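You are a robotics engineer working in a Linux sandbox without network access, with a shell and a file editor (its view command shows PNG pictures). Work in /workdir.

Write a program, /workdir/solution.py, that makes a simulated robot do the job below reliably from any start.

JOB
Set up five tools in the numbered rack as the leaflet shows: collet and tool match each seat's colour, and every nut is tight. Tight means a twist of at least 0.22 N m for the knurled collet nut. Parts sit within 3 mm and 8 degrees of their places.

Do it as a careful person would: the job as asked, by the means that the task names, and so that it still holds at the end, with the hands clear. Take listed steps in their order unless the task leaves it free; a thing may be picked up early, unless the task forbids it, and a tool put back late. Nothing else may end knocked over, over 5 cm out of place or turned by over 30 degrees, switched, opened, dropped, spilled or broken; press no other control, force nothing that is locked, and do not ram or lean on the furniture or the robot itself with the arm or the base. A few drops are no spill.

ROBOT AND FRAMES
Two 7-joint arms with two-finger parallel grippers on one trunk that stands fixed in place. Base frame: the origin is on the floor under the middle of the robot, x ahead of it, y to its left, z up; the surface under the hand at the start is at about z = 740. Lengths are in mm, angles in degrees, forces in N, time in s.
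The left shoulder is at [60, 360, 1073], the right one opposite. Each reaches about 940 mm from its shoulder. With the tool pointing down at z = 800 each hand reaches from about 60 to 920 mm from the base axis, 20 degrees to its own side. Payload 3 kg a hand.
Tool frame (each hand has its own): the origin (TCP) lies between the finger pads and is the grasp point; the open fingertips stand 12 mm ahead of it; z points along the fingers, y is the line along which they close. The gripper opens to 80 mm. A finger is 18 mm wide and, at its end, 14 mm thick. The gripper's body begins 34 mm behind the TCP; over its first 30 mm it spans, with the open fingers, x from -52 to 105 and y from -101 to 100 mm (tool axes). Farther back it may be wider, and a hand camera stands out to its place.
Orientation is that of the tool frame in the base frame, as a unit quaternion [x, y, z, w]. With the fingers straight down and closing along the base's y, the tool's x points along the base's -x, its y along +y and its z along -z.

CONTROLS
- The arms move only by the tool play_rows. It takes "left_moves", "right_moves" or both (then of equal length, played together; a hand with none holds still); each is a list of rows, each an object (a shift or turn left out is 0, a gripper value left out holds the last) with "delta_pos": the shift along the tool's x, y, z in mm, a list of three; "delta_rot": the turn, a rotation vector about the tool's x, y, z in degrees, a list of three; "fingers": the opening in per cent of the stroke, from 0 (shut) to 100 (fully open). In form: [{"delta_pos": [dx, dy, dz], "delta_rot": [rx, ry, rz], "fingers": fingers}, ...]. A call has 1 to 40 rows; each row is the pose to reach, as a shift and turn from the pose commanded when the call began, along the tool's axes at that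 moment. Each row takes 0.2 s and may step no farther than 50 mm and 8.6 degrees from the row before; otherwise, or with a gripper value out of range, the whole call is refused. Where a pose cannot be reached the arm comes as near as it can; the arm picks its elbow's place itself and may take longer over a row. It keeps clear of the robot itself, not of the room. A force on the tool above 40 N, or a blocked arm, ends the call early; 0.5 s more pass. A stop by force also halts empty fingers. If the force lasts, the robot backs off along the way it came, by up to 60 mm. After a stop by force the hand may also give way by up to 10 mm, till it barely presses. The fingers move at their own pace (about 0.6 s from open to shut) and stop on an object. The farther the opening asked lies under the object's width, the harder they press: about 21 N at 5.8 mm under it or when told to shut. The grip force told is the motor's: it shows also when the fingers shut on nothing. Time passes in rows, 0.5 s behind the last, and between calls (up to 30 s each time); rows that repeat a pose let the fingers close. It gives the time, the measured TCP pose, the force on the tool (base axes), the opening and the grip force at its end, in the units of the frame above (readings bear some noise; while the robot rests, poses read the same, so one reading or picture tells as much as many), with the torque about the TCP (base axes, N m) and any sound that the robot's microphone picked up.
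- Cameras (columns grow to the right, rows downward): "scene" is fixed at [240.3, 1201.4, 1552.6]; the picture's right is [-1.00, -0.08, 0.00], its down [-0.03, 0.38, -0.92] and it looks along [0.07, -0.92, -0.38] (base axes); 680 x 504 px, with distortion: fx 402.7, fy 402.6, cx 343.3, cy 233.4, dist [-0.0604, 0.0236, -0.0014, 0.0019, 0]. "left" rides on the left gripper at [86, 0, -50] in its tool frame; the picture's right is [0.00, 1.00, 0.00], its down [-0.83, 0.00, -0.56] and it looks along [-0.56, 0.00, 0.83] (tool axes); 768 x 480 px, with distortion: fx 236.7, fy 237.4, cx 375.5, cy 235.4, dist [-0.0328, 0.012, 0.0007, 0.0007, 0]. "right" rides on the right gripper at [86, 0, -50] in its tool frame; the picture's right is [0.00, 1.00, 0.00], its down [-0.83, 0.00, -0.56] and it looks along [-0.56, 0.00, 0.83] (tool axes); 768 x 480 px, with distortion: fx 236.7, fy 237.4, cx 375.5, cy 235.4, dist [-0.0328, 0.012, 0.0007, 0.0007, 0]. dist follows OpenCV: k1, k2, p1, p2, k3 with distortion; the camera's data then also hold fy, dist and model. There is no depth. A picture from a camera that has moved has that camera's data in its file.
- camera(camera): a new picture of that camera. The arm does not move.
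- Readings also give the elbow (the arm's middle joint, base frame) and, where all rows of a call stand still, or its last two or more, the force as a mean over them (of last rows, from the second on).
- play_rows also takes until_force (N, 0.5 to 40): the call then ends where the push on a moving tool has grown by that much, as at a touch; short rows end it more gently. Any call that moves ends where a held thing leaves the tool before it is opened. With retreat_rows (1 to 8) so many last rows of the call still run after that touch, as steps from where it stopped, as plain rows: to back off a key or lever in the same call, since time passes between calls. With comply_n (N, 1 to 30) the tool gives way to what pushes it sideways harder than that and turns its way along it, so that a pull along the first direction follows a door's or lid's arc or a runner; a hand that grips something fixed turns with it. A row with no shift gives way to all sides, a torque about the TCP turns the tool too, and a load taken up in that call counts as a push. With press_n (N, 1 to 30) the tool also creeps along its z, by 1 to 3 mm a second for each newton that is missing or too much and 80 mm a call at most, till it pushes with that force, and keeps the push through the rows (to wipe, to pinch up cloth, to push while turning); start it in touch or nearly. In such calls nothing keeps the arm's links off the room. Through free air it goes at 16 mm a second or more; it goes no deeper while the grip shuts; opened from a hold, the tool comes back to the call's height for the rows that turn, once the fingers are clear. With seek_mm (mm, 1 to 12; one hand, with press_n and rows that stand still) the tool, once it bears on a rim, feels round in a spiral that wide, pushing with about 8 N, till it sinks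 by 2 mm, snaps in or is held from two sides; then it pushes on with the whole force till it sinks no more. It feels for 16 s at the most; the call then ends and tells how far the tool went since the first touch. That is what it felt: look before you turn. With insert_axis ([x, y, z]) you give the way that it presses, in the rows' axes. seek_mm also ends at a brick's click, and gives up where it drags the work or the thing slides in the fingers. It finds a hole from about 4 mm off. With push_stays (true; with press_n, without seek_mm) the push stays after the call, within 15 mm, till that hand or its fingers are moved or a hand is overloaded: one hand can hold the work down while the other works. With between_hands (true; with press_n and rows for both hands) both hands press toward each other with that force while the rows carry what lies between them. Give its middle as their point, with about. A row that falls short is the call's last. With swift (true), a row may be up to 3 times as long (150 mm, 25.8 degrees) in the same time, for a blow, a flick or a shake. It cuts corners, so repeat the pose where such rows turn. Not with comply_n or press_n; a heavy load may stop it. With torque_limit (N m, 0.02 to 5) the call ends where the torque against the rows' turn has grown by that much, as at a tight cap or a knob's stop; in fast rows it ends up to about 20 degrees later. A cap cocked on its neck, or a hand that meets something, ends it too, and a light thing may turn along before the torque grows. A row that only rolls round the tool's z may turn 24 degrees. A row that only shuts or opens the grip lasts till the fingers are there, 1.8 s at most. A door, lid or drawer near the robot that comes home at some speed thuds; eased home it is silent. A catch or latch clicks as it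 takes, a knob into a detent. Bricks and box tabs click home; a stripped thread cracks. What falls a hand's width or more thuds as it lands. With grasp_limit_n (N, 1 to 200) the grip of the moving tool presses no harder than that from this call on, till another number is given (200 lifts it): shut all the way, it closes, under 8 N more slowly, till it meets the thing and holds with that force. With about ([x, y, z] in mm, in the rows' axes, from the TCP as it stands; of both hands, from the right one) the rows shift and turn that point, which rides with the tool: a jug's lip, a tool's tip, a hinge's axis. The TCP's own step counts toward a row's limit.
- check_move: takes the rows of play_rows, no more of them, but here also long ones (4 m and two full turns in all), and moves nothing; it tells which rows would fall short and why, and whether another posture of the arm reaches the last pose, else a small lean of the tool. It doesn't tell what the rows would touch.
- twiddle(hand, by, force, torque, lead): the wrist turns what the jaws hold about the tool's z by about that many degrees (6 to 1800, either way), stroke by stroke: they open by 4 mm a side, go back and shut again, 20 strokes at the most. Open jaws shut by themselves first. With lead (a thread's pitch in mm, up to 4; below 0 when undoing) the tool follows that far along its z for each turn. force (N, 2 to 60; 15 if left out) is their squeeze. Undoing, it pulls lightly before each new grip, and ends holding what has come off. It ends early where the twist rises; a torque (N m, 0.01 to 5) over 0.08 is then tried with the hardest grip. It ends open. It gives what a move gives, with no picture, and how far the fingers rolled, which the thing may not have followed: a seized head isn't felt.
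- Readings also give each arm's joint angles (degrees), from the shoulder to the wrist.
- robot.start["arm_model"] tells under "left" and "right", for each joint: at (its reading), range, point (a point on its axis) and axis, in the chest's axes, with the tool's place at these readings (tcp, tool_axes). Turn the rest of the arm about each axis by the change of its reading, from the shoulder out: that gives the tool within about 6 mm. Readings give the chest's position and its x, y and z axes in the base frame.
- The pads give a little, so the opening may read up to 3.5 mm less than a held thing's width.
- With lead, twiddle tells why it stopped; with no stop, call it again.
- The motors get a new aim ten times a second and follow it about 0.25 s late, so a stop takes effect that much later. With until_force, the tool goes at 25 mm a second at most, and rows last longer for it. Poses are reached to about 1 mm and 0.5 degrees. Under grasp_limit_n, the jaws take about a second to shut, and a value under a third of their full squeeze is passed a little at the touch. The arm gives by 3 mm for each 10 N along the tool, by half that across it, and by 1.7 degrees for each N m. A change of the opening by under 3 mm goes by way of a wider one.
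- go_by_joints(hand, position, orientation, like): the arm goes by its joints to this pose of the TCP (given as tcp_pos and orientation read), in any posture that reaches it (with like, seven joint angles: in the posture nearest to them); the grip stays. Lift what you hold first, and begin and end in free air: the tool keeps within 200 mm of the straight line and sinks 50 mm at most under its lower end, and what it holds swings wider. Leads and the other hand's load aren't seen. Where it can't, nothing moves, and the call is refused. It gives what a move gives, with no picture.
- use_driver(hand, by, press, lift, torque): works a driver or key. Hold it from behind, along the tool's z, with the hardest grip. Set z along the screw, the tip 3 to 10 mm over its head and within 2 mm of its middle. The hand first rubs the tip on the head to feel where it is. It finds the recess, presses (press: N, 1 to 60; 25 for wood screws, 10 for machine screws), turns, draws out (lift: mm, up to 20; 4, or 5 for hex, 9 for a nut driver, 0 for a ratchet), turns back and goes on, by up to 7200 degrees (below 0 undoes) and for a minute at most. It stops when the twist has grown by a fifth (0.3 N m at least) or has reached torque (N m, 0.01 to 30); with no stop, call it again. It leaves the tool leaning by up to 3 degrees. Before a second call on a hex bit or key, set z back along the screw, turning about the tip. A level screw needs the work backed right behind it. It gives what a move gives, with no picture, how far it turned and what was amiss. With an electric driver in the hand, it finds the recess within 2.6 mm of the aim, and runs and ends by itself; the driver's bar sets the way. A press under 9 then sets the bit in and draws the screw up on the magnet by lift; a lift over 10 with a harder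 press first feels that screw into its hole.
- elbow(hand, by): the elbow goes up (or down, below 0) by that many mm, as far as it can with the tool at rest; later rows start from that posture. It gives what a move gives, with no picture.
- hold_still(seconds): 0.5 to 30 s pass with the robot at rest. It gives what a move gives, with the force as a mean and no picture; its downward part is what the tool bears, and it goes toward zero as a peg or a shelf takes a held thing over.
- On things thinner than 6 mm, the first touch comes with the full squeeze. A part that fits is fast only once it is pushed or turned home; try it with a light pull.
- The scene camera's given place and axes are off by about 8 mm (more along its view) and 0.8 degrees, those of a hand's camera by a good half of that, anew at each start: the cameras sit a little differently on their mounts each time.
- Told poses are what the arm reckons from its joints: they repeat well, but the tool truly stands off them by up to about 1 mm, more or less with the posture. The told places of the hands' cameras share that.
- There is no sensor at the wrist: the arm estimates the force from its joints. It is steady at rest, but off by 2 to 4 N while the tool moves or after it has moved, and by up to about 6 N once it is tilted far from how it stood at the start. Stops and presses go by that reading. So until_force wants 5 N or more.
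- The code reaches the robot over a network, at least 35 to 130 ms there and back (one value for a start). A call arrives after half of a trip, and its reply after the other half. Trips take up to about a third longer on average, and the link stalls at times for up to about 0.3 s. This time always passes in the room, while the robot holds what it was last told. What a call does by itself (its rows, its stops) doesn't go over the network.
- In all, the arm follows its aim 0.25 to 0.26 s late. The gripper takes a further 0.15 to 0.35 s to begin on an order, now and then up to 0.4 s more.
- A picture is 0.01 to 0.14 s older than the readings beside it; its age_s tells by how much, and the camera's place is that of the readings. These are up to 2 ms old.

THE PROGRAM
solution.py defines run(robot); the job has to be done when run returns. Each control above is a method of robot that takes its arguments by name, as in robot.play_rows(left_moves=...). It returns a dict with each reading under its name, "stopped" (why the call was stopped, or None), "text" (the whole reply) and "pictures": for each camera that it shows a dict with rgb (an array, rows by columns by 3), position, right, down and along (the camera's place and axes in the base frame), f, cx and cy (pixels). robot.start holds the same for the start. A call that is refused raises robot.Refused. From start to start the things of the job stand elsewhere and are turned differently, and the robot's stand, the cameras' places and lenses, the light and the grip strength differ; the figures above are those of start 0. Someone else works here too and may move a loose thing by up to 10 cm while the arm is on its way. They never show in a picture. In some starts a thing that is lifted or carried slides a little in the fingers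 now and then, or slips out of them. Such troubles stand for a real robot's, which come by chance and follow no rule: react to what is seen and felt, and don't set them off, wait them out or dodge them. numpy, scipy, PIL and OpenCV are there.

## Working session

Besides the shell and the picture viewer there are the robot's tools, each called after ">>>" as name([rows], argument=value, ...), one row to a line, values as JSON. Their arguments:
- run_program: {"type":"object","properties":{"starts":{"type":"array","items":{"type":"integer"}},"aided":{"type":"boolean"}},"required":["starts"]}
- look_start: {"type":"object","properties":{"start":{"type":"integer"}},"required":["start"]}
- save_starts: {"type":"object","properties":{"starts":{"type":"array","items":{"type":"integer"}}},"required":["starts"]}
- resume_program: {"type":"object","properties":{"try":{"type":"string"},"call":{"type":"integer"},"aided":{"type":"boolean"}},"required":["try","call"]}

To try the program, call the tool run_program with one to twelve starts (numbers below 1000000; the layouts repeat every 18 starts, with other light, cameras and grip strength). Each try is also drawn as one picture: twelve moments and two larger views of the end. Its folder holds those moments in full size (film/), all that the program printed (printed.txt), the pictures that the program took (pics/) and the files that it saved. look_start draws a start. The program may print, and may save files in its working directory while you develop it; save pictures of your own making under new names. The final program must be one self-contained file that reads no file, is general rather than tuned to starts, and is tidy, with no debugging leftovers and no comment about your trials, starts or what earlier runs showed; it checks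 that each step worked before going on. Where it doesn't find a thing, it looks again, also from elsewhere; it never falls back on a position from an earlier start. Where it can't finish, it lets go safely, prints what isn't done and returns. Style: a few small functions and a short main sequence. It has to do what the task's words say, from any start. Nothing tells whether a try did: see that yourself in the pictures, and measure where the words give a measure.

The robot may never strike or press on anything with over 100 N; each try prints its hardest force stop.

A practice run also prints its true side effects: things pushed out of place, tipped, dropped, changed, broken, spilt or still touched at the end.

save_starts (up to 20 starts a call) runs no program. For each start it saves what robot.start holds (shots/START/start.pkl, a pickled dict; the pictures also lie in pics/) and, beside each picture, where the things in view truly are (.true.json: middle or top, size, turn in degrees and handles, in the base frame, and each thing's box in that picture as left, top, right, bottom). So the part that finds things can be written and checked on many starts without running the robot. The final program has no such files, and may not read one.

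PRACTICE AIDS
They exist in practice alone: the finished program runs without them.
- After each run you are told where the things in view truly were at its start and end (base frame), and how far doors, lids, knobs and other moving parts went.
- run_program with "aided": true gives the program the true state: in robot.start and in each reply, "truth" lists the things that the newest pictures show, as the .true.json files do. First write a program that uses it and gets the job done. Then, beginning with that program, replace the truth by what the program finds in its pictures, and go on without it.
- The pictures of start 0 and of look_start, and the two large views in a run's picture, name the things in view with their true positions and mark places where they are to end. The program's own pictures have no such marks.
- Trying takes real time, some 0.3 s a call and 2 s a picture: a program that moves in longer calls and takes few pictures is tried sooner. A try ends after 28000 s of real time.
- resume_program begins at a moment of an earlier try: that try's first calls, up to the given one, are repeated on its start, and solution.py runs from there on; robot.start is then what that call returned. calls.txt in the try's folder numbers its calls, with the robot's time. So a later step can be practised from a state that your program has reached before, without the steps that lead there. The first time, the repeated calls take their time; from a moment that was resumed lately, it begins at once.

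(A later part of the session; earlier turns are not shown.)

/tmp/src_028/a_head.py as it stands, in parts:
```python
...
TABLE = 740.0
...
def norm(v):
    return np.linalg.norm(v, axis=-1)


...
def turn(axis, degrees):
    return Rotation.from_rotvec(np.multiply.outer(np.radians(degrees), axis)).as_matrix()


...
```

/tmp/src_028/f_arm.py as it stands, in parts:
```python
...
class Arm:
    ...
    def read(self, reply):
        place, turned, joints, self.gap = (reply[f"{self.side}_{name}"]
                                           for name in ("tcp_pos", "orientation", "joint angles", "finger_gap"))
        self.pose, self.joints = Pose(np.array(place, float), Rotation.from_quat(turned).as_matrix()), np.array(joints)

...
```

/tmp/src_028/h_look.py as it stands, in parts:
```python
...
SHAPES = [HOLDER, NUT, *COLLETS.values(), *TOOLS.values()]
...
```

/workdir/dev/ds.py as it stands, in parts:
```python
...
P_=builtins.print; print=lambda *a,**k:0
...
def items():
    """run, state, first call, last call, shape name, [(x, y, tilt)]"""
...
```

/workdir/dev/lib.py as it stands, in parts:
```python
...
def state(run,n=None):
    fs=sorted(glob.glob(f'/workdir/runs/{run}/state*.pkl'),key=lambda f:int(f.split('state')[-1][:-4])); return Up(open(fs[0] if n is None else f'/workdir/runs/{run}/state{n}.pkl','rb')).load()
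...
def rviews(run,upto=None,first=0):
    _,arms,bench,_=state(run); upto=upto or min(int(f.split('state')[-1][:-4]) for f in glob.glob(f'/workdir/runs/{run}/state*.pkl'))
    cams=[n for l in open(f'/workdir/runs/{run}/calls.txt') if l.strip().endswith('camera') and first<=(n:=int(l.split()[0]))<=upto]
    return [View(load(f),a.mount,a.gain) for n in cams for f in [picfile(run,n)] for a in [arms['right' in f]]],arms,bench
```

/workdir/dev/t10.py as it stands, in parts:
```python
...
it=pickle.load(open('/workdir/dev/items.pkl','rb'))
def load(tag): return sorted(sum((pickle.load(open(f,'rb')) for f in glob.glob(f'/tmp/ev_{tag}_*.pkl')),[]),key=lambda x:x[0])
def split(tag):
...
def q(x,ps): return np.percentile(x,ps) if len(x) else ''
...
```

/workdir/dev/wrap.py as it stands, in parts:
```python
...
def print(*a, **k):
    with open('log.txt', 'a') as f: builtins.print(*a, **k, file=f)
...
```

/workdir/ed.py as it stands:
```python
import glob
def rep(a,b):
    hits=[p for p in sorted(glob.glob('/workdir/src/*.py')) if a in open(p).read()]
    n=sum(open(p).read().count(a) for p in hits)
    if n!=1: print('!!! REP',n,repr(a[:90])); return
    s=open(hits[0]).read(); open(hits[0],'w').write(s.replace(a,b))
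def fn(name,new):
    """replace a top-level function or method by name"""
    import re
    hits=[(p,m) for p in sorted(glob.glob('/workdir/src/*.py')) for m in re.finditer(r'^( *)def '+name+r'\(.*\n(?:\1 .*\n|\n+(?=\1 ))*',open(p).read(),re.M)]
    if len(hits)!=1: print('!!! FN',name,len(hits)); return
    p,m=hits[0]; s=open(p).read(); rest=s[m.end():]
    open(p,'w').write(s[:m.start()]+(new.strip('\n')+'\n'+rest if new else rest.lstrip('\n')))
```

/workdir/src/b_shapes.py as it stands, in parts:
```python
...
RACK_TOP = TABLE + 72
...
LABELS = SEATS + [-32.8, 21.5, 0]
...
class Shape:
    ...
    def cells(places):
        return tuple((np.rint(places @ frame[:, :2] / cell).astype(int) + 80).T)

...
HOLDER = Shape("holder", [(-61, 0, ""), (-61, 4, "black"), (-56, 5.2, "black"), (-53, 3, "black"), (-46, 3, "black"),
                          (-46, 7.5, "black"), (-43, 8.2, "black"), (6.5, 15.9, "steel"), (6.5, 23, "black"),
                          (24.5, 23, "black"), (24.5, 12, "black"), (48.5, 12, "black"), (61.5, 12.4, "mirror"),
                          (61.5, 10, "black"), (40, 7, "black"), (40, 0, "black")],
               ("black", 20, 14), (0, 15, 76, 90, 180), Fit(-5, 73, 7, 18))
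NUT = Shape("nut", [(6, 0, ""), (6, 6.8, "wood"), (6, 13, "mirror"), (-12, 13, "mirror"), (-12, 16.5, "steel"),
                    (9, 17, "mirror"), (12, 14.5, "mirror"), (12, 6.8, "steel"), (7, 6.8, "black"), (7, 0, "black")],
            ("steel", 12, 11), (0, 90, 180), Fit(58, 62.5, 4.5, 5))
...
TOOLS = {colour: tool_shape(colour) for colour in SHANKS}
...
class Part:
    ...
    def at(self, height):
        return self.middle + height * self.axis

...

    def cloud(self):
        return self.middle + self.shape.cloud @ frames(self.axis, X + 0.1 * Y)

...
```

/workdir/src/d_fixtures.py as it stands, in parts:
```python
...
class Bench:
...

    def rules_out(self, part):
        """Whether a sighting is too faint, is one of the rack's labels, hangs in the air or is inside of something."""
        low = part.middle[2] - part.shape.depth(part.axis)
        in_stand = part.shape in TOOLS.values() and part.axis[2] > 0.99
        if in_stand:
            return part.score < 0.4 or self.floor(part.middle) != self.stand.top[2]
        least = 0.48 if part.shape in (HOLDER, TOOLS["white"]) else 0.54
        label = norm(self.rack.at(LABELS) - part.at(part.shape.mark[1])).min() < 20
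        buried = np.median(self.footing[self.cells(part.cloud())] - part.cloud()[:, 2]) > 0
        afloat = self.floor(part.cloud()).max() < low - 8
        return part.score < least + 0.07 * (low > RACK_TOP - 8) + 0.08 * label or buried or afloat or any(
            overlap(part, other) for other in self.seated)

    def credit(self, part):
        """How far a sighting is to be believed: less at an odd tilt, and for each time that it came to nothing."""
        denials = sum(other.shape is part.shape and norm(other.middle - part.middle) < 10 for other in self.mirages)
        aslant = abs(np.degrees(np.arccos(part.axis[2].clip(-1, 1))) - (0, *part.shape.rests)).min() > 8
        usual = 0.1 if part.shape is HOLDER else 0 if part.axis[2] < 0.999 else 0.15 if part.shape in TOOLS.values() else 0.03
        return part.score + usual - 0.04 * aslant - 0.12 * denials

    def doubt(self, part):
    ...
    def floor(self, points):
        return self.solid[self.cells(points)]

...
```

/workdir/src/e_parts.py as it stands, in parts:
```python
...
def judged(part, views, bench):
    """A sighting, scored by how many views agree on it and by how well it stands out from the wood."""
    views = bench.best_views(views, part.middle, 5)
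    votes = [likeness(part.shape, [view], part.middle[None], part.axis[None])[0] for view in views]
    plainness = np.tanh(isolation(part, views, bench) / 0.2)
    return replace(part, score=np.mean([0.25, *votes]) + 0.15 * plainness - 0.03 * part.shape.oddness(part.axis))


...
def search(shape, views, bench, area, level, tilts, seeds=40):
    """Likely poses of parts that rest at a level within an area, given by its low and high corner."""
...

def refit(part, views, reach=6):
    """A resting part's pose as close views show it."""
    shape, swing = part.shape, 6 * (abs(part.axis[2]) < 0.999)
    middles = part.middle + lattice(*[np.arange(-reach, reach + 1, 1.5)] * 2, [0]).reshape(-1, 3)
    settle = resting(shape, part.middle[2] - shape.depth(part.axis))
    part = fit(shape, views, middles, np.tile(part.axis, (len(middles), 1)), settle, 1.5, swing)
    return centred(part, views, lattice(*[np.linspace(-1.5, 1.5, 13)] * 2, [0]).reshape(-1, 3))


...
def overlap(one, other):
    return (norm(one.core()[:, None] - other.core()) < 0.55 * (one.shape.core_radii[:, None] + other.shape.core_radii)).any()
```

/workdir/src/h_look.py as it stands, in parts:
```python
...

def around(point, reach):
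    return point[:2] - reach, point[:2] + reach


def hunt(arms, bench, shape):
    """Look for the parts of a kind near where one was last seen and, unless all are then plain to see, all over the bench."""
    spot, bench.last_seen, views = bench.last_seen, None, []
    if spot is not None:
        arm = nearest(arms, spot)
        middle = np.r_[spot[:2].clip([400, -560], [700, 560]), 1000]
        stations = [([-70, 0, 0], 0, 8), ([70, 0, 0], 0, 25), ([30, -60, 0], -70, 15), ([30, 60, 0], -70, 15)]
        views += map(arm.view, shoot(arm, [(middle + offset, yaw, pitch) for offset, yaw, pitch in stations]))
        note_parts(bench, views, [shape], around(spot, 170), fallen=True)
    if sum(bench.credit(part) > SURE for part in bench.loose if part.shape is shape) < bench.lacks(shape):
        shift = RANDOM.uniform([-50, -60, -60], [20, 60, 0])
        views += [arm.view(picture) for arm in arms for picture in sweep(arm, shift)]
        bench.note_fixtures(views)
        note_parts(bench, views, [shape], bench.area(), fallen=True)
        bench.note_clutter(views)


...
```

```bash
cd /workdir && cat > /tmp/e2.py <<'E'
from ed import *
fn('rules_out','''
    def rules_out(self, part):
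        """Whether a sighting hangs in the air or is inside of something."""
        if part.in_stand():
            return self.floor(part.middle) != self.stand.top[2]
        cloud = part.cloud()
        buried = np.median(self.footing[self.cells(cloud)] - cloud[:, 2]) > 0
        return buried or self.floor(cloud).max() < cloud[:, 2].min() - 8 or any(overlap(part, other) for other in self.seated)
''')
fn('credit','''
    def credit(self, part):
        """How far a sighting is to be believed: less on a label of the rack, and for each time that it came to nothing."""
        denials = sum(other.shape is part.shape and norm(other.middle - part.middle) < 12 for other in self.mirages)
        on_label = norm(self.rack.at(LABELS) - part.at(part.shape.mark[1])).min() < 20
        return part.score + 0.05 * (part.shape is HOLDER) + 0.2 * part.in_stand() - 0.06 * on_label - 0.12 * denials
''')
rep("""    def cloud(self):
""","""    def in_stand(self):
        return self.shape in TOOLS.values() and self.axis[2] > 0.99

    def cloud(self):
""")
rep('''def refit(part''','''def sightings(shape, views, bench, area, fallen=True):
    """The parts of a kind that views seem to show in an area: as they are laid out, or however they may have fallen."""
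    area, found = np.clip(area, *bench.area()), []
    if shape in TOOLS.values():
        found += search(shape, views, bench, around(bench.stand.top, 130), TABLE + 4, [0])
    rests = [shape.rests] if shape is HOLDER else [[tilt] for tilt in shape.rests if fallen or tilt == 0]
    for level, tilts in itertools.product((TABLE, bench.stand.top[2], RACK_TOP) if fallen else (TABLE,), rests):
        found += search(shape, views, bench, area, level, tilts)
    return [judged(part, views, bench) for part in found if part.score > 0.3 and not bench.rules_out(part)]


def around(point, reach):
    return point[:2] - reach, point[:2] + reach


def refit(part''')
rep('''def around(point, reach):
    return point[:2] - reach, point[:2] + reach


def hunt''','def hunt')
E
PYTHONPATH=. python /tmp/e2.py
cat > dev/t15.py <<'E'
__name__='x'; exec(open('/workdir/dev/ds.py').read())
tag,k,K=sys.argv[1],int(sys.argv[2]),int(sys.argv[3]); it=pickle.load(open('/workdir/dev/items.pkl','rb')); out=[]; last=None
runs=sorted({i[0] for i in it})[k::K]
for idx,(run,n,a,b,name,tr) in enumerate(it):
    if run not in runs or (run[:3]=='027' and name=='nut' and (b-a<12 or idx%2)) or (len(sys.argv)>4 and name not in ('nut','white tool')): continue
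    if (run,a)!=last: vs=rviews(run,b,a)[0]; last=(run,a)
    B=state(run,n)[2]; B.mirages=[]; sh=next(s for s in SHAPES if s.name==name); t0=time.time()
    if run[:3]=='030': B.loose=[p for p in B.loose if p.shape is HOLDER]
    area=B.area() if len(vs)>4 else around(np.mean([v.eye for v in vs],0),170)
    rows=[]
    for p in sightings(sh,vs,B,area):
        d=[norm(p.middle[:2]-t[:2]) for t in tr]; j=int(np.argmin(d)) if d else -1; hit=j if d and d[j]<(14 if sh is NUT else 7) else -1
        rows.append(dict(m=p.middle,a=p.axis,s=B.credit(p),iso=0,hit=hit,near=min(d or [99]),out=any(overlap(p,o) for o in B.loose if o.shape is not sh),rel=p.middle-B.rack.top,t=time.time()-t0))
    out.append((idx,rows))
pickle.dump(out,open(f'/tmp/ev_{tag}_{k}.pkl','wb'))
E
cd dev; time (python t15.py j 0 2 & python t15.py j 1 2; wait); python t10.py j
```

```text
j missed [(0, '03072', 'nut', 568, 12, 90), (14, '03073', 'white tool', 577, -270, 90), (15, '03073', 'nut', 640, 91, 90), (31, '03075', 'yellow tool', 486, -211, 90), (36, '03075', 'yellow tool', 486, -211, 90), (43, '03076', 'yellow tool', 583, 2, 90), (60, '02757', 'holder', 818, 245, 90), (60, '02757', 'holder', 795, 381, 90), (61, '02757', 'holder', 818, 245, 90), (61, '02757', 'holder', 795, 381, 90), (105, '02759', 'holder', 658, 383, 90), (105, '02759', 'holder', 769, 116, 90), (105, '02759', 'holder', 858, 266, 90), (150, '02762', 'red collet', 559, 235, 85), (151, '02762', 'red collet', 559, 235, 85), (175, '02765', 'holder', 666, -11, 90), (186, '02765', 'red tool', 622, 167, 84)]
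nut          up    32 s [0.5  0.62 0.72] iso [0. 0. 0.]
nut          lie   18 s [0.45 0.46 0.53] iso [0. 0. 0.]
nut          inv   14 s [0.53 0.54 0.58] iso [0. 0. 0.]
nut          MIR 1703 s [0.55 0.5  0.45] iso [0. 0. 0.]
white tool   up     2 s [0.31 0.35 0.52] iso [0. 0. 0.]
white tool   lie   19 s [0.38 0.52 0.64] iso [0. 0. 0.]
white tool   MIR  412 s [0.58 0.54 0.49] iso [0. 0. 0.]
tool         up     4 s [0.68 0.69 0.73] iso [0. 0. 0.]
tool         lie   28 s [0.59 0.67 0.84] iso [0. 0. 0.]
tool         MIR  385 s [0.68 0.61 0.5 ] iso [0. 0. 0.]
white collet up     2 s [0.77 0.77 0.78] iso [0. 0. 0.]
white collet lie   15 s [0.45 0.5  0.7 ] iso [0. 0. 0.]
white collet MIR  983 s [0.56 0.46 0.42] iso [0. 0. 0.]
collet       up     4 s [0.74 0.77 0.84] iso [0. 0. 0.]
collet       lie   39 s [0.25 0.68 0.83] iso [0. 0. 0.]
collet       MIR  270 s [0.52 0.47 0.43] iso [0. 0. 0.]
holder       lie   10 s [0.61 0.77 0.83] iso [0. 0. 0.]
holder       MIR  108 s [0.54 0.52 0.47] iso [0. 0. 0.]
real	6m57.078s
user	12m43.570s
sys	0m2.620s
```

```bash
cd /workdir/dev; cat > t16.py <<'E'
from t10 import *
T,M,miss=split(sys.argv[1])
print('low true')
for r in sorted(T,key=lambda r:(r['kind'],r['s'])):
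    if r['s']<.6:
        rows=dict(load(sys.argv[1]))[r['idx']]
        print(r['kind'],r['idx'],r['run'],'full' if r['full'] else 'loc',r['tilt'],r['rel'].round(),r['a'].round(1),f"{r['s']:.2f}",'ahead',sum(x['s']>r['s'] and x['near']>25 and not x['out'] for x in rows))
print('high mirage')
for r in sorted(M,key=lambda r:(r['kind'],-r['s'])):
    if r['s']>.52: print(r['kind'],r['idx'],r['run'],'full' if r['full'] else 'loc',r['rel'].round(),r['a'].round(1),f"{r['s']:.2f}")
import collections
d=collections.defaultdict(list)
for idx,rows in load(sys.argv[1]):
    if rows: d[it[idx][4].split()[-1],it[idx][3]-it[idx][2]>12].append(rows[0]['t'])
print({k:round(np.mean(v),1) for k,v in d.items()})
E
python t16.py j
```

```text
low true
collet 77 027_start57 full 85 [ -0. 109.   9.] [-0.9 -0.4  0.1] 0.25 ahead 11
collet 57 030_start77 full 98 [  49. -157.  -62.] [ 0.8 -0.6 -0.1] 0.53 ahead 0
nut 189 028_start67 full 90 [197.  -4. -60.] [ 0.  0. -1.] 0.45 ahead 17
nut 46 030_start76 full 90 [  16. -141.   17.] [0.4 0.9 0.1] 0.46 ahead 13
nut 10 030_start73 full 90 [ 56. 145.  17.] [-1.  -0.1  0. ] 0.46 ahead 17
nut 25 030_start74 full 90 [ 123. -249.  -35.] [ 0.1  1.  -0.2] 0.49 ahead 8
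nut 20 030_start74 full 90 [ 124. -248.  -37.] [-0.1  1.  -0. ] 0.49 ahead 11
nut 190 028_start67 full 90 [199.  -6. -55.] [0.9 0.4 0.1] 0.49 ahead 11
nut 40 030_start76 full 90 [  15. -141.   17.] [0.3 1.  0. ] 0.50 ahead 5
nut 52 030_start77 full 0 [  19. -164.   12.] [0. 0. 1.] 0.50 ahead 4
nut 5 030_start72 full 90 [ -61. -145.  -60.] [0. 0. 1.] 0.51 ahead 5
nut 144 027_start61 full 0 [ 148. -149.  -55.] [-0.8  0.6  0. ] 0.51 ahead 5
nut 52 030_start77 full 180 [  54. -287.  -42.] [ 0.  0. -1.] 0.53 ahead 2
nut 40 030_start76 full 90 [  53. -122.  -60.] [0. 0. 1.] 0.53 ahead 2
nut 192 028_start67 full 90 [200. -20. -54.] [-1.  -0.1 -0.1] 0.53 ahead 1
nut 0 030_start72 full 180 [ -60. -222.  -55.] [0.7 0.7 0. ] 0.53 ahead 4
nut 191 028_start67 full 90 [203. -13. -55.] [-0.2 -1.   0.1] 0.53 ahead 3
nut 46 030_start76 full 90 [  61. -123.  -55.] [-0.7 -0.7 -0.1] 0.54 ahead 4
nut 5 030_start72 full 180 [ -57. -219.  -54.] [-0.9 -0.4 -0.1] 0.55 ahead 3
nut 0 030_start72 full 180 [  62. -192.  -60.] [0. 0. 1.] 0.55 ahead 2
nut 20 030_start74 full 180 [-90.  96. -60.] [ 0.  0. -1.] 0.56 ahead 1
nut 46 030_start76 full 90 [178. -89. -60.] [0. 0. 1.] 0.56 ahead 0
nut 56 030_start77 full 180 [  55. -287.  -42.] [ 0.  0. -1.] 0.56 ahead 0
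nut 40 030_start76 full 90 [180. -85. -54.] [ 0.8 -0.6 -0.2] 0.58 ahead 0
nut 30 030_start75 full 180 [  87. -163.  -55.] [ 0.3  0.9 -0. ] 0.58 ahead 2
nut 25 030_start74 full 180 [-89.  96. -60.] [ 0.  0. -1.] 0.58 ahead 0
nut 56 030_start77 full 0 [  18. -164.   12.] [0. 0. 1.] 0.58 ahead 0
nut 52 030_start77 full 90 [  80. -128.  -54.] [-0.8  0.6 -0.1] 0.59 ahead 0
tool 49 030_start76 full 90 [  3. -47.   8.] [0.  1.  0.1] 0.59 ahead 5
white collet 44 030_start76 full 85 [-88.  -2. -56.] [0. 0. 1.] 0.45 ahead 59
white collet 50 030_start76 full 85 [-86.  -6. -56.] [ 0.  0. -1.] 0.48 ahead 44
white collet 23 030_start74 full 85 [-118. -244.  -56.] [ 0.  0. -1.] 0.51 ahead 26
white collet 38 030_start75 full 85 [  70. -185.  -56.] [0. 0. 1.] 0.53 ahead 16
white collet 66 027_start57 loc 85 [-118. -103.  -56.] [ 0.  0. -1.] 0.53 ahead 0
white tool 168 027_start63 loc 0 [ -23. -294.  -47.] [-0.2 -1.  -0.1] 0.31 ahead 17
white tool 19 030_start73 full 90 [  -7. -223.  -49.] [-0.5 -0.9  0. ] 0.38 ahead 38
white tool 195 028_start57 full 90 [ -15. -114.    6.] [0.2 1.  0. ] 0.51 ahead 1
white tool 197 028_start57 full 90 [ -27. -112.    5.] [ 1.   0.2 -0. ] 0.52 ahead 0
white tool 198 028_start57 full 90 [ -26. -112.    6.] [ 1.   0.2 -0. ] 0.53 ahead 0
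white tool 194 028_start57 full 90 [ -18. -111.    5.] [ 1.   0.2 -0. ] 0.57 ahead 0
white tool 193 028_start57 loc 90 [ -18. -111.    6.] [ 1.   0.2 -0. ] 0.58 ahead 0
high mirage
collet 178 027_start65 loc [  26. -427.  -63.] [ 0.1 -1.   0.1] 0.52
holder 105 027_start59 loc [-22. 159.  59.] [ 0.3 -0.2  0.9] 0.54
holder 106 027_start59 loc [ 98. 136. -13.] [0.1 0.3 0.9] 0.54
holder 106 027_start59 loc [179. 252.  58.] [-0.4 -0.   0.9] 0.53
nut 191 028_start67 full [-28. 462. -55.] [-0.  1.  0.] 0.55
nut 191 028_start67 full [-29. 461. -55.] [-0. -1.  0.] 0.55
nut 191 028_start67 full [-29. 461. -55.] [-0. -1.  0.] 0.54
nut 190 028_start67 full [-18. 391.  17.] [-1.   0.   0.1] 0.54
nut 190 028_start67 full [-24. 459. -55.] [ 0.   1.  -0.1] 0.54
nut 190 028_start67 full [-31. 519. -55.] [ 0. -1. -0.] 0.53
nut 144 027_start61 full [-20. 520. -55.] [0. 1. 0.] 0.53
nut 192 028_start67 full [-28. 519. -55.] [ 0.2 -1.   0.1] 0.53
nut 144 027_start61 full [-30. 519. -55.] [-0. -1.  0.] 0.53
nut 200 028_start54 full [-344.  526.  -52.] [0.1 0.9 0.4] 0.53
nut 200 028_start54 full [-30. 462. -54.] [0.2 1.  0.1] 0.53
nut 144 027_start61 full [-25. 458. -55.] [-0.  1.  0.] 0.53
nut 189 028_start67 full [-17. 520. -54.] [-0.2 -1.   0.1] 0.53
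nut 200 028_start54 full [-30. 463. -55.] [-1.  -0.1 -0. ] 0.53
nut 144 027_start61 full [ 49. 494. -55.] [-0.3  0.9 -0.1] 0.52
nut 190 028_start67 full [ 49. 494. -55.] [-0.2  1.  -0. ] 0.52
nut 189 028_start67 full [-25. 458. -55.] [-0.  1. -0.] 0.52
nut 189 028_start67 full [-19. 520. -55.] [-0.1 -1.   0.1] 0.52
tool 115 027_start59 full [-225.  112.  -58.] [0.9 0.4 0.3] 0.68
tool 115 027_start59 full [-225.  112.  -58.] [0.9 0.4 0.3] 0.68
tool 115 027_start59 full [-225.  112.  -58.] [0.9 0.4 0.3] 0.67
tool 115 027_start59 full [-218.  115.  -54.] [-0.8 -0.4 -0.4] 0.67
tool 115 027_start59 full [-226.  116.  -58.] [0.9 0.2 0.3] 0.66
tool 115 027_start59 full [-219.  121.  -57.] [-0.9 -0.1 -0.3] 0.65
tool 111 027_start59 loc [  75. -310.  -30.] [0. 0. 1.] 0.62
tool 111 027_start59 loc [  75. -310.  -30.] [0. 0. 1.] 0.61
tool 169 027_start63 loc [  77. -290.  -30.] [0. 0. 1.] 0.60
tool 81 027_start57 full [  89. -306.  -30.] [0. 0. 1.] 0.60
tool 169 027_start63 loc [  76. -306.  -30.] [0. 0. 1.] 0.60
tool 169 027_start63 loc [  76. -306.  -30.] [0. 0. 1.] 0.60
tool 162 027_start62 loc [  76. -307.  -30.] [0. 0. 1.] 0.60
tool 81 027_start57 full [  67. -296.  -30.] [0. 0. 1.] 0.59
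tool 112 027_start59 loc [  70. -307.  -30.] [0. 0. 1.] 0.59
tool 112 027_start59 loc [  76. -314.  -30.] [0. 0. 1.] 0.59
tool 170 027_start63 full [-111.   52.  -69.] [-1.  0.  0.] 0.58
tool 170 027_start63 full [  87. -290.  -30.] [0. 0. 1.] 0.56
tool 112 027_start59 loc [  86. -316.  -30.] [0. 0. 1.] 0.56
tool 163 027_start62 full [  67. -291.  -30.] [0. 0. 1.] 0.55
tool 79 027_start57 full [-13. 483. -66.] [ 0.1  1.  -0.1] 0.55
tool 79 027_start57 full [-13. 483. -67.] [ 0.1  1.  -0.1] 0.55
tool 79 027_start57 full [-13. 492. -66.] [0.1 1.  0.1] 0.54
tool 81 027_start57 full [-270. -440.  -69.] [-1. -0.  0.] 0.54
tool 163 027_start62 full [-269. -441.  -69.] [-1. -0.  0.] 0.54
tool 163 027_start62 full [-268. -441.  -69.] [-1.  -0.1  0. ] 0.54
tool 163 027_start62 full [-268. -441.  -69.] [-1.  0. -0.] 0.53
tool 81 027_start57 full [-269. -441.  -69.] [-1. -0.  0.] 0.53
tool 170 027_start63 full [-108.   52.  -67.] [-1.   0.2 -0.1] 0.53
tool 186 027_start65 loc [  6. 231. -67.] [-1. -0.  0.] 0.52
white collet 67 027_start57 loc [-14. 210. -38.] [ 0.  0. -1.] 0.56
white collet 134 027_start61 loc [ -27. -175.    9.] [0.7 0.7 0.1] 0.54
white collet 67 027_start57 loc [ -7. 217. -56.] [ 0.  0. -1.] 0.54
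white collet 69 027_start57 loc [ -6. 216. -56.] [ 0.  0. -1.] 0.52
white tool 184 027_start65 loc [ 174. -322.  -30.] [0. 0. 1.] 0.58
white tool 184 027_start65 loc [ 175. -322.  -30.] [0. 0. 1.] 0.58
white tool 88 027_start58 full [  46. -237.  -30.] [0. 0. 1.] 0.55
white tool 194 028_start57 full [  24. -227.  -30.] [0. 0. 1.] 0.55
white tool 194 028_start57 full [  24. -227.  -30.] [0. 0. 1.] 0.55
white tool 194 028_start57 full [  24. -227.  -30.] [0. 0. 1.] 0.55
white tool 194 028_start57 full [  10. -227.  -30.] [0. 0. 1.] 0.54
white tool 194 028_start57 full [  10. -227.  -30.] [0. 0. 1.] 0.54
white tool 184 027_start65 loc [  72. -246.  -30.] [0. 0. 1.] 0.54
white tool 184 027_start65 loc [  72. -246.  -30.] [0. 0. 1.] 0.54
white tool 194 028_start57 full [  10. -227.  -30.] [0. 0. 1.] 0.54
white tool 185 027_start65 full [   4. -238.  -30.] [0. 0. 1.] 0.54
white tool 183 027_start65 full [ -18. -253.  -30.] [0. 0. 1.] 0.53
white tool 196 028_start57 loc [ 144. -318.  -30.] [0. 0. 1.] 0.53
white tool 196 028_start57 loc [ 144. -318.  -30.] [0. 0. 1.] 0.53
white tool 182 027_start65 loc [ -12. -240.  -30.] [0. 0. 1.] 0.53
white tool 182 027_start65 loc [  26. -240.  -30.] [0. 0. 1.] 0.53
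white tool 184 027_start65 loc [ 177. -305.  -30.] [0. 0. 1.] 0.53
white tool 195 028_start57 full [ 164. -261.  -30.] [0. 0. 1.] 0.52
{('nut', True): np.float64(12.2), ('collet', True): np.float64(6.3), ('tool', True): np.float64(4.0), ('holder', False): np.float64(1.7), ('collet', False): np.float64(2.3), ('tool', False): np.float64(1.4)}
```

```bash
cd /workdir/dev; cat > t17.py <<'E'
__name__='x'; exec(open('/workdir/dev/ds.py').read())
k=sys.argv[1]; it=pickle.load(open('/workdir/dev/items.pkl','rb')); ev=pickle.load(open(f'/tmp/ev_j_{k}.pkl','rb')); last=None
for idx,rows in ev:
    run,n,a,b,name,tr=it[idx]; sh=next(s for s in SHAPES if s.name==name)
    if run!=last: vs,_,B0=rviews(run); last=run
    for r in rows:
        p=Part(sh,r['m'],r['a']); r['b']=0; r['orig']=False
        if r['s']>.38:
            r['orig']=any(overlap(p,o) for o in B0.loose); r['b']=judged(p,vs,B0).score
pickle.dump(ev,open(f'/tmp/ev_k_{k}.pkl','wb'))
E
time (python t17.py 0 & python t17.py 1; wait)
cat > t18.py <<'E'
from t10 import *
T,M,miss=split('k')
for kind in ('nut','white tool','tool','white collet','collet','holder'):
    t=[r for r in T if r['kind']==kind and not r['orig'] and r['s']>.38]; m=[r for r in M if r['kind']==kind and r['s']>.47 and not(r['a'][2]>.99 and 'tool' in kind)]
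    print(kind,len(t),'true before',q([r['b'] for r in t],[50,75,90,100]),len(m),'orig',sum(r['orig'] for r in m),'mirage before',q([r['b'] for r in m if not r['orig']],[0,10,25,50,90]))
E
python t18.py
```

```text
nut 47 true before [0.19 0.3  0.33 0.35] 86 orig 0 mirage before [0.25 0.37 0.44 0.47 0.53]
white tool 19 true before [0.22 0.25 0.26 0.33] 6 orig 0 mirage before [0.1  0.18 0.26 0.31 0.37]
tool 29 true before [0.17 0.23 0.25 0.4 ] 68 orig 0 mirage before [0.12 0.13 0.39 0.42 0.48]
white collet 16 true before [0.13 0.15 0.16 0.18] 9 orig 0 mirage before [0.13 0.27 0.31 0.31 0.39]
collet 38 true before [0.15 0.18 0.23 0.27] 3 orig 0 mirage before [0.2  0.24 0.3  0.41 0.43]
holder 5 true before [0.1  0.11 0.12 0.13] 11 orig 1 mirage before [0.19 0.21 0.22 0.26 0.39]
real	1m38.533s
user	3m2.882s
sys	0m1.487s
```

View /workdir/start0/pics/000_scene.png

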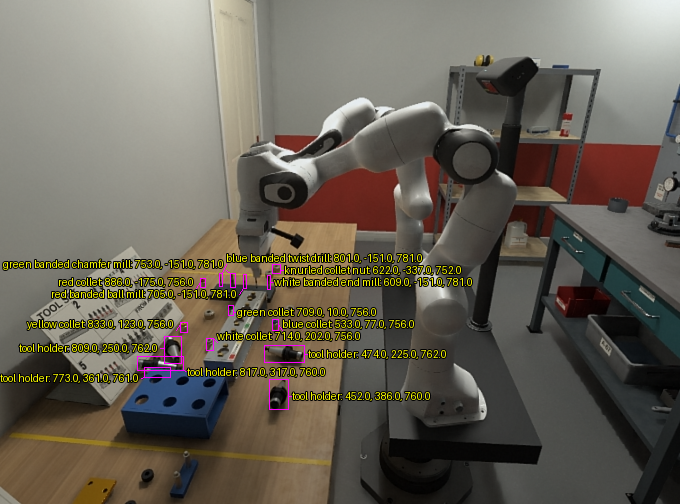

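```bash
cd /workdir/dev; cat > /tmp/x.py <<'E'
__name__='x'; exec(open('/workdir/dev/ds.py').read())
for d in sorted(glob.glob('/workdir/runs/02[5678]_*')+glob.glob('/workdir/runs/030_*')):
    try: B=state(d.split('/')[-1])[2]
    except Exception as e: P_(d,e); continue
    L=np.array(sorted(((p.middle-B.stand.top)@turn(Z,B.stand.yaw))[:2].tolist() for p in B.loose if p.in_stand()))
    P_(d[-11:],round(B.stand.yaw,1),L[:,0].round(),L[:,1].round(),(B.stand.top-B.rack.top).round())
E
python /tmp/x.py
```

```text
025_start36 -0.0 [-97. -48.  -0.  48.  96.] [-25. -25. -24. -24. -25.] [  76. -275.  -54.]
025_start42 0.1 [-95. -47.   1.  50.  97.] [-25. -24. -24. -24. -24.] [  74. -238.  -54.]
025_start46 0.1 [-97. -49.  -1.  47.  95.] [-25. -25. -25. -25. -25.] [  76. -275.  -54.]
025_start48 0.1 [-96. -48.   0.  48.  96.] [-25. -25. -25. -25. -25.] [  75. -275.  -54.]
025_start49 -0.1 [-96. -47.   0.  49.  97.] [-25. -25. -25. -25. -25.] [  74. -275.  -54.]
025_start52 0.1 [-97. -49.  -1.  48.  96.] [-25. -25. -24. -24. -25.] [  75. -274.  -54.]
026_start54 -0.1 [-96. -47.   1.  49.  97.] [-26. -26. -26. -26. -26.] [  74. -273.  -54.]
026_start55 -0.0 [-96. -48.   0.  49.  97.] [-26. -25. -26. -25. -26.] [  75. -274.  -54.]
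026_start60 -0.1 [-95. -47.   1.  50.  97.] [-24. -24. -24. -24. -25.] [  74. -275.  -54.]
026_start64 -0.1 [-97. -48.  -0.  48.  96.] [-25. -25. -25. -25. -26.] [  75. -274.  -54.]
026_start67 -0.1 [-96. -48.  -0.  48.  96.] [-25. -25. -25. -24. -25.] [  75. -275.  -54.]
026_start70 0.1 [-97. -48.  -0.  48.  96.] [-24. -25. -25. -25. -25.] [  75. -275.  -54.]
027_start56 0.1 [-96. -49.  -0.  48.  96.] [-25. -25. -25. -25. -25.] [  76. -274.  -54.]
027_start57 -0.0 [-96. -48.   0.  48.  96.] [-26. -25. -25. -25. -25.] [  75. -274.  -54.]
027_start58 -0.1 [-96. -48.  -0.  48.  96.] [-25. -25. -25. -25. -25.] [  75. -274.  -54.]
027_start59 -0.1 [-96. -48.   0.  48.  96.] [-26. -26. -25. -25. -26.] [  75. -274.  -54.]
027_start61 0.1 [-96. -48.   0.  48.  96.] [-25. -24. -25. -25. -25.] [  75. -274.  -54.]
027_start62 0.1 [-97. -49.  -1.  48.  96.] [-25. -25. -25. -25. -26.] [  75. -274.  -54.]
027_start63 0.1 [-97. -49.  -1.  48.  96.] [-25. -25. -25. -25. -26.] [  75. -274.  -54.]
027_start65 0.1 [-97. -49.  -1.  48.  96.] [-26. -26. -26. -26. -27.] [  75. -274.  -54.]
028_start26 -0.1 [-95. -46.   2.  51.  98.] [-25. -25. -24. -24. -25.] [  74. -275.  -54.]
028_start46 -0.1 [-97. -49.  -1.  47.  95.] [-26. -25. -25. -25. -25.] [  76. -275.  -54.]
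028_start54 -0.0 [-97. -49.  -0.  48.  96.] [-25. -25. -25. -26. -26.] [  76. -273.  -54.]
028_start57 0.1 [-96. -48.   0.  48.  96.] [-25. -25. -25. -25. -25.] [  75. -274.  -54.]
028_start59 0.1 [-96. -48.  -0.  48.  96.] [-25. -25. -25. -25. -26.] [  75. -274.  -54.]
028_start67 0.1 [-96. -48.  -0.  48.  96.] [-25. -24. -25. -24. -25.] [  75. -275.  -54.]
030_start72 -0.1 [-96. -48.   0.  48.  96.] [-26. -26. -25. -25. -26.] [  75. -274.  -54.]
030_start73 -0.1 [-96. -48.   0.  48.  96.] [-27. -26. -26. -26. -26.] [  75. -274.  -54.]
030_start74 0.1 [-95. -47.   1.  49.  97.] [-24. -24. -24. -24. -25.] [  74. -275.  -54.]
030_start75 -0.1 [-96. -48.  -0.  48.  96.] [-26. -25. -25. -26. -26.] [  75. -275.  -54.]
030_start76 0.1 [-97. -49.  -1.  48.  95.] [-26. -26. -25. -26. -26.] [  75. -274.  -54.]
030_start77 -0.1 [-95. -47.   1.  49.  97.] [-25. -25. -25. -25. -26.] [  74. -274.  -54.]
```

```bash
cd /workdir && grep -n "def sightings\|def judged\|def bears\|def oddness\|def in_stand\|def credit\|def rules_out\|def hunt\|def note_parts\|environ\|def around" src/*.py && cp -r src /tmp/src_pre_hunt
```

```text
src/b_shapes.py:50:    def oddness(self, axes):
src/b_shapes.py:136:    def in_stand(self):
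src/d_fixtures.py:169:    def rules_out(self, part):
src/d_fixtures.py:177:    def credit(self, part):
src/d_fixtures.py:190:    def bears(self, points):
src/e_parts.py:40:def judged(part, views, bench):
src/e_parts.py:84:def sightings(shape, views, bench, area, fallen=True):
src/e_parts.py:95:def around(point, reach):
src/h_look.py:58:def note_parts(bench, views, shapes, area, fallen):
src/h_look.py:81:def hunt(arms, bench, shape):
```

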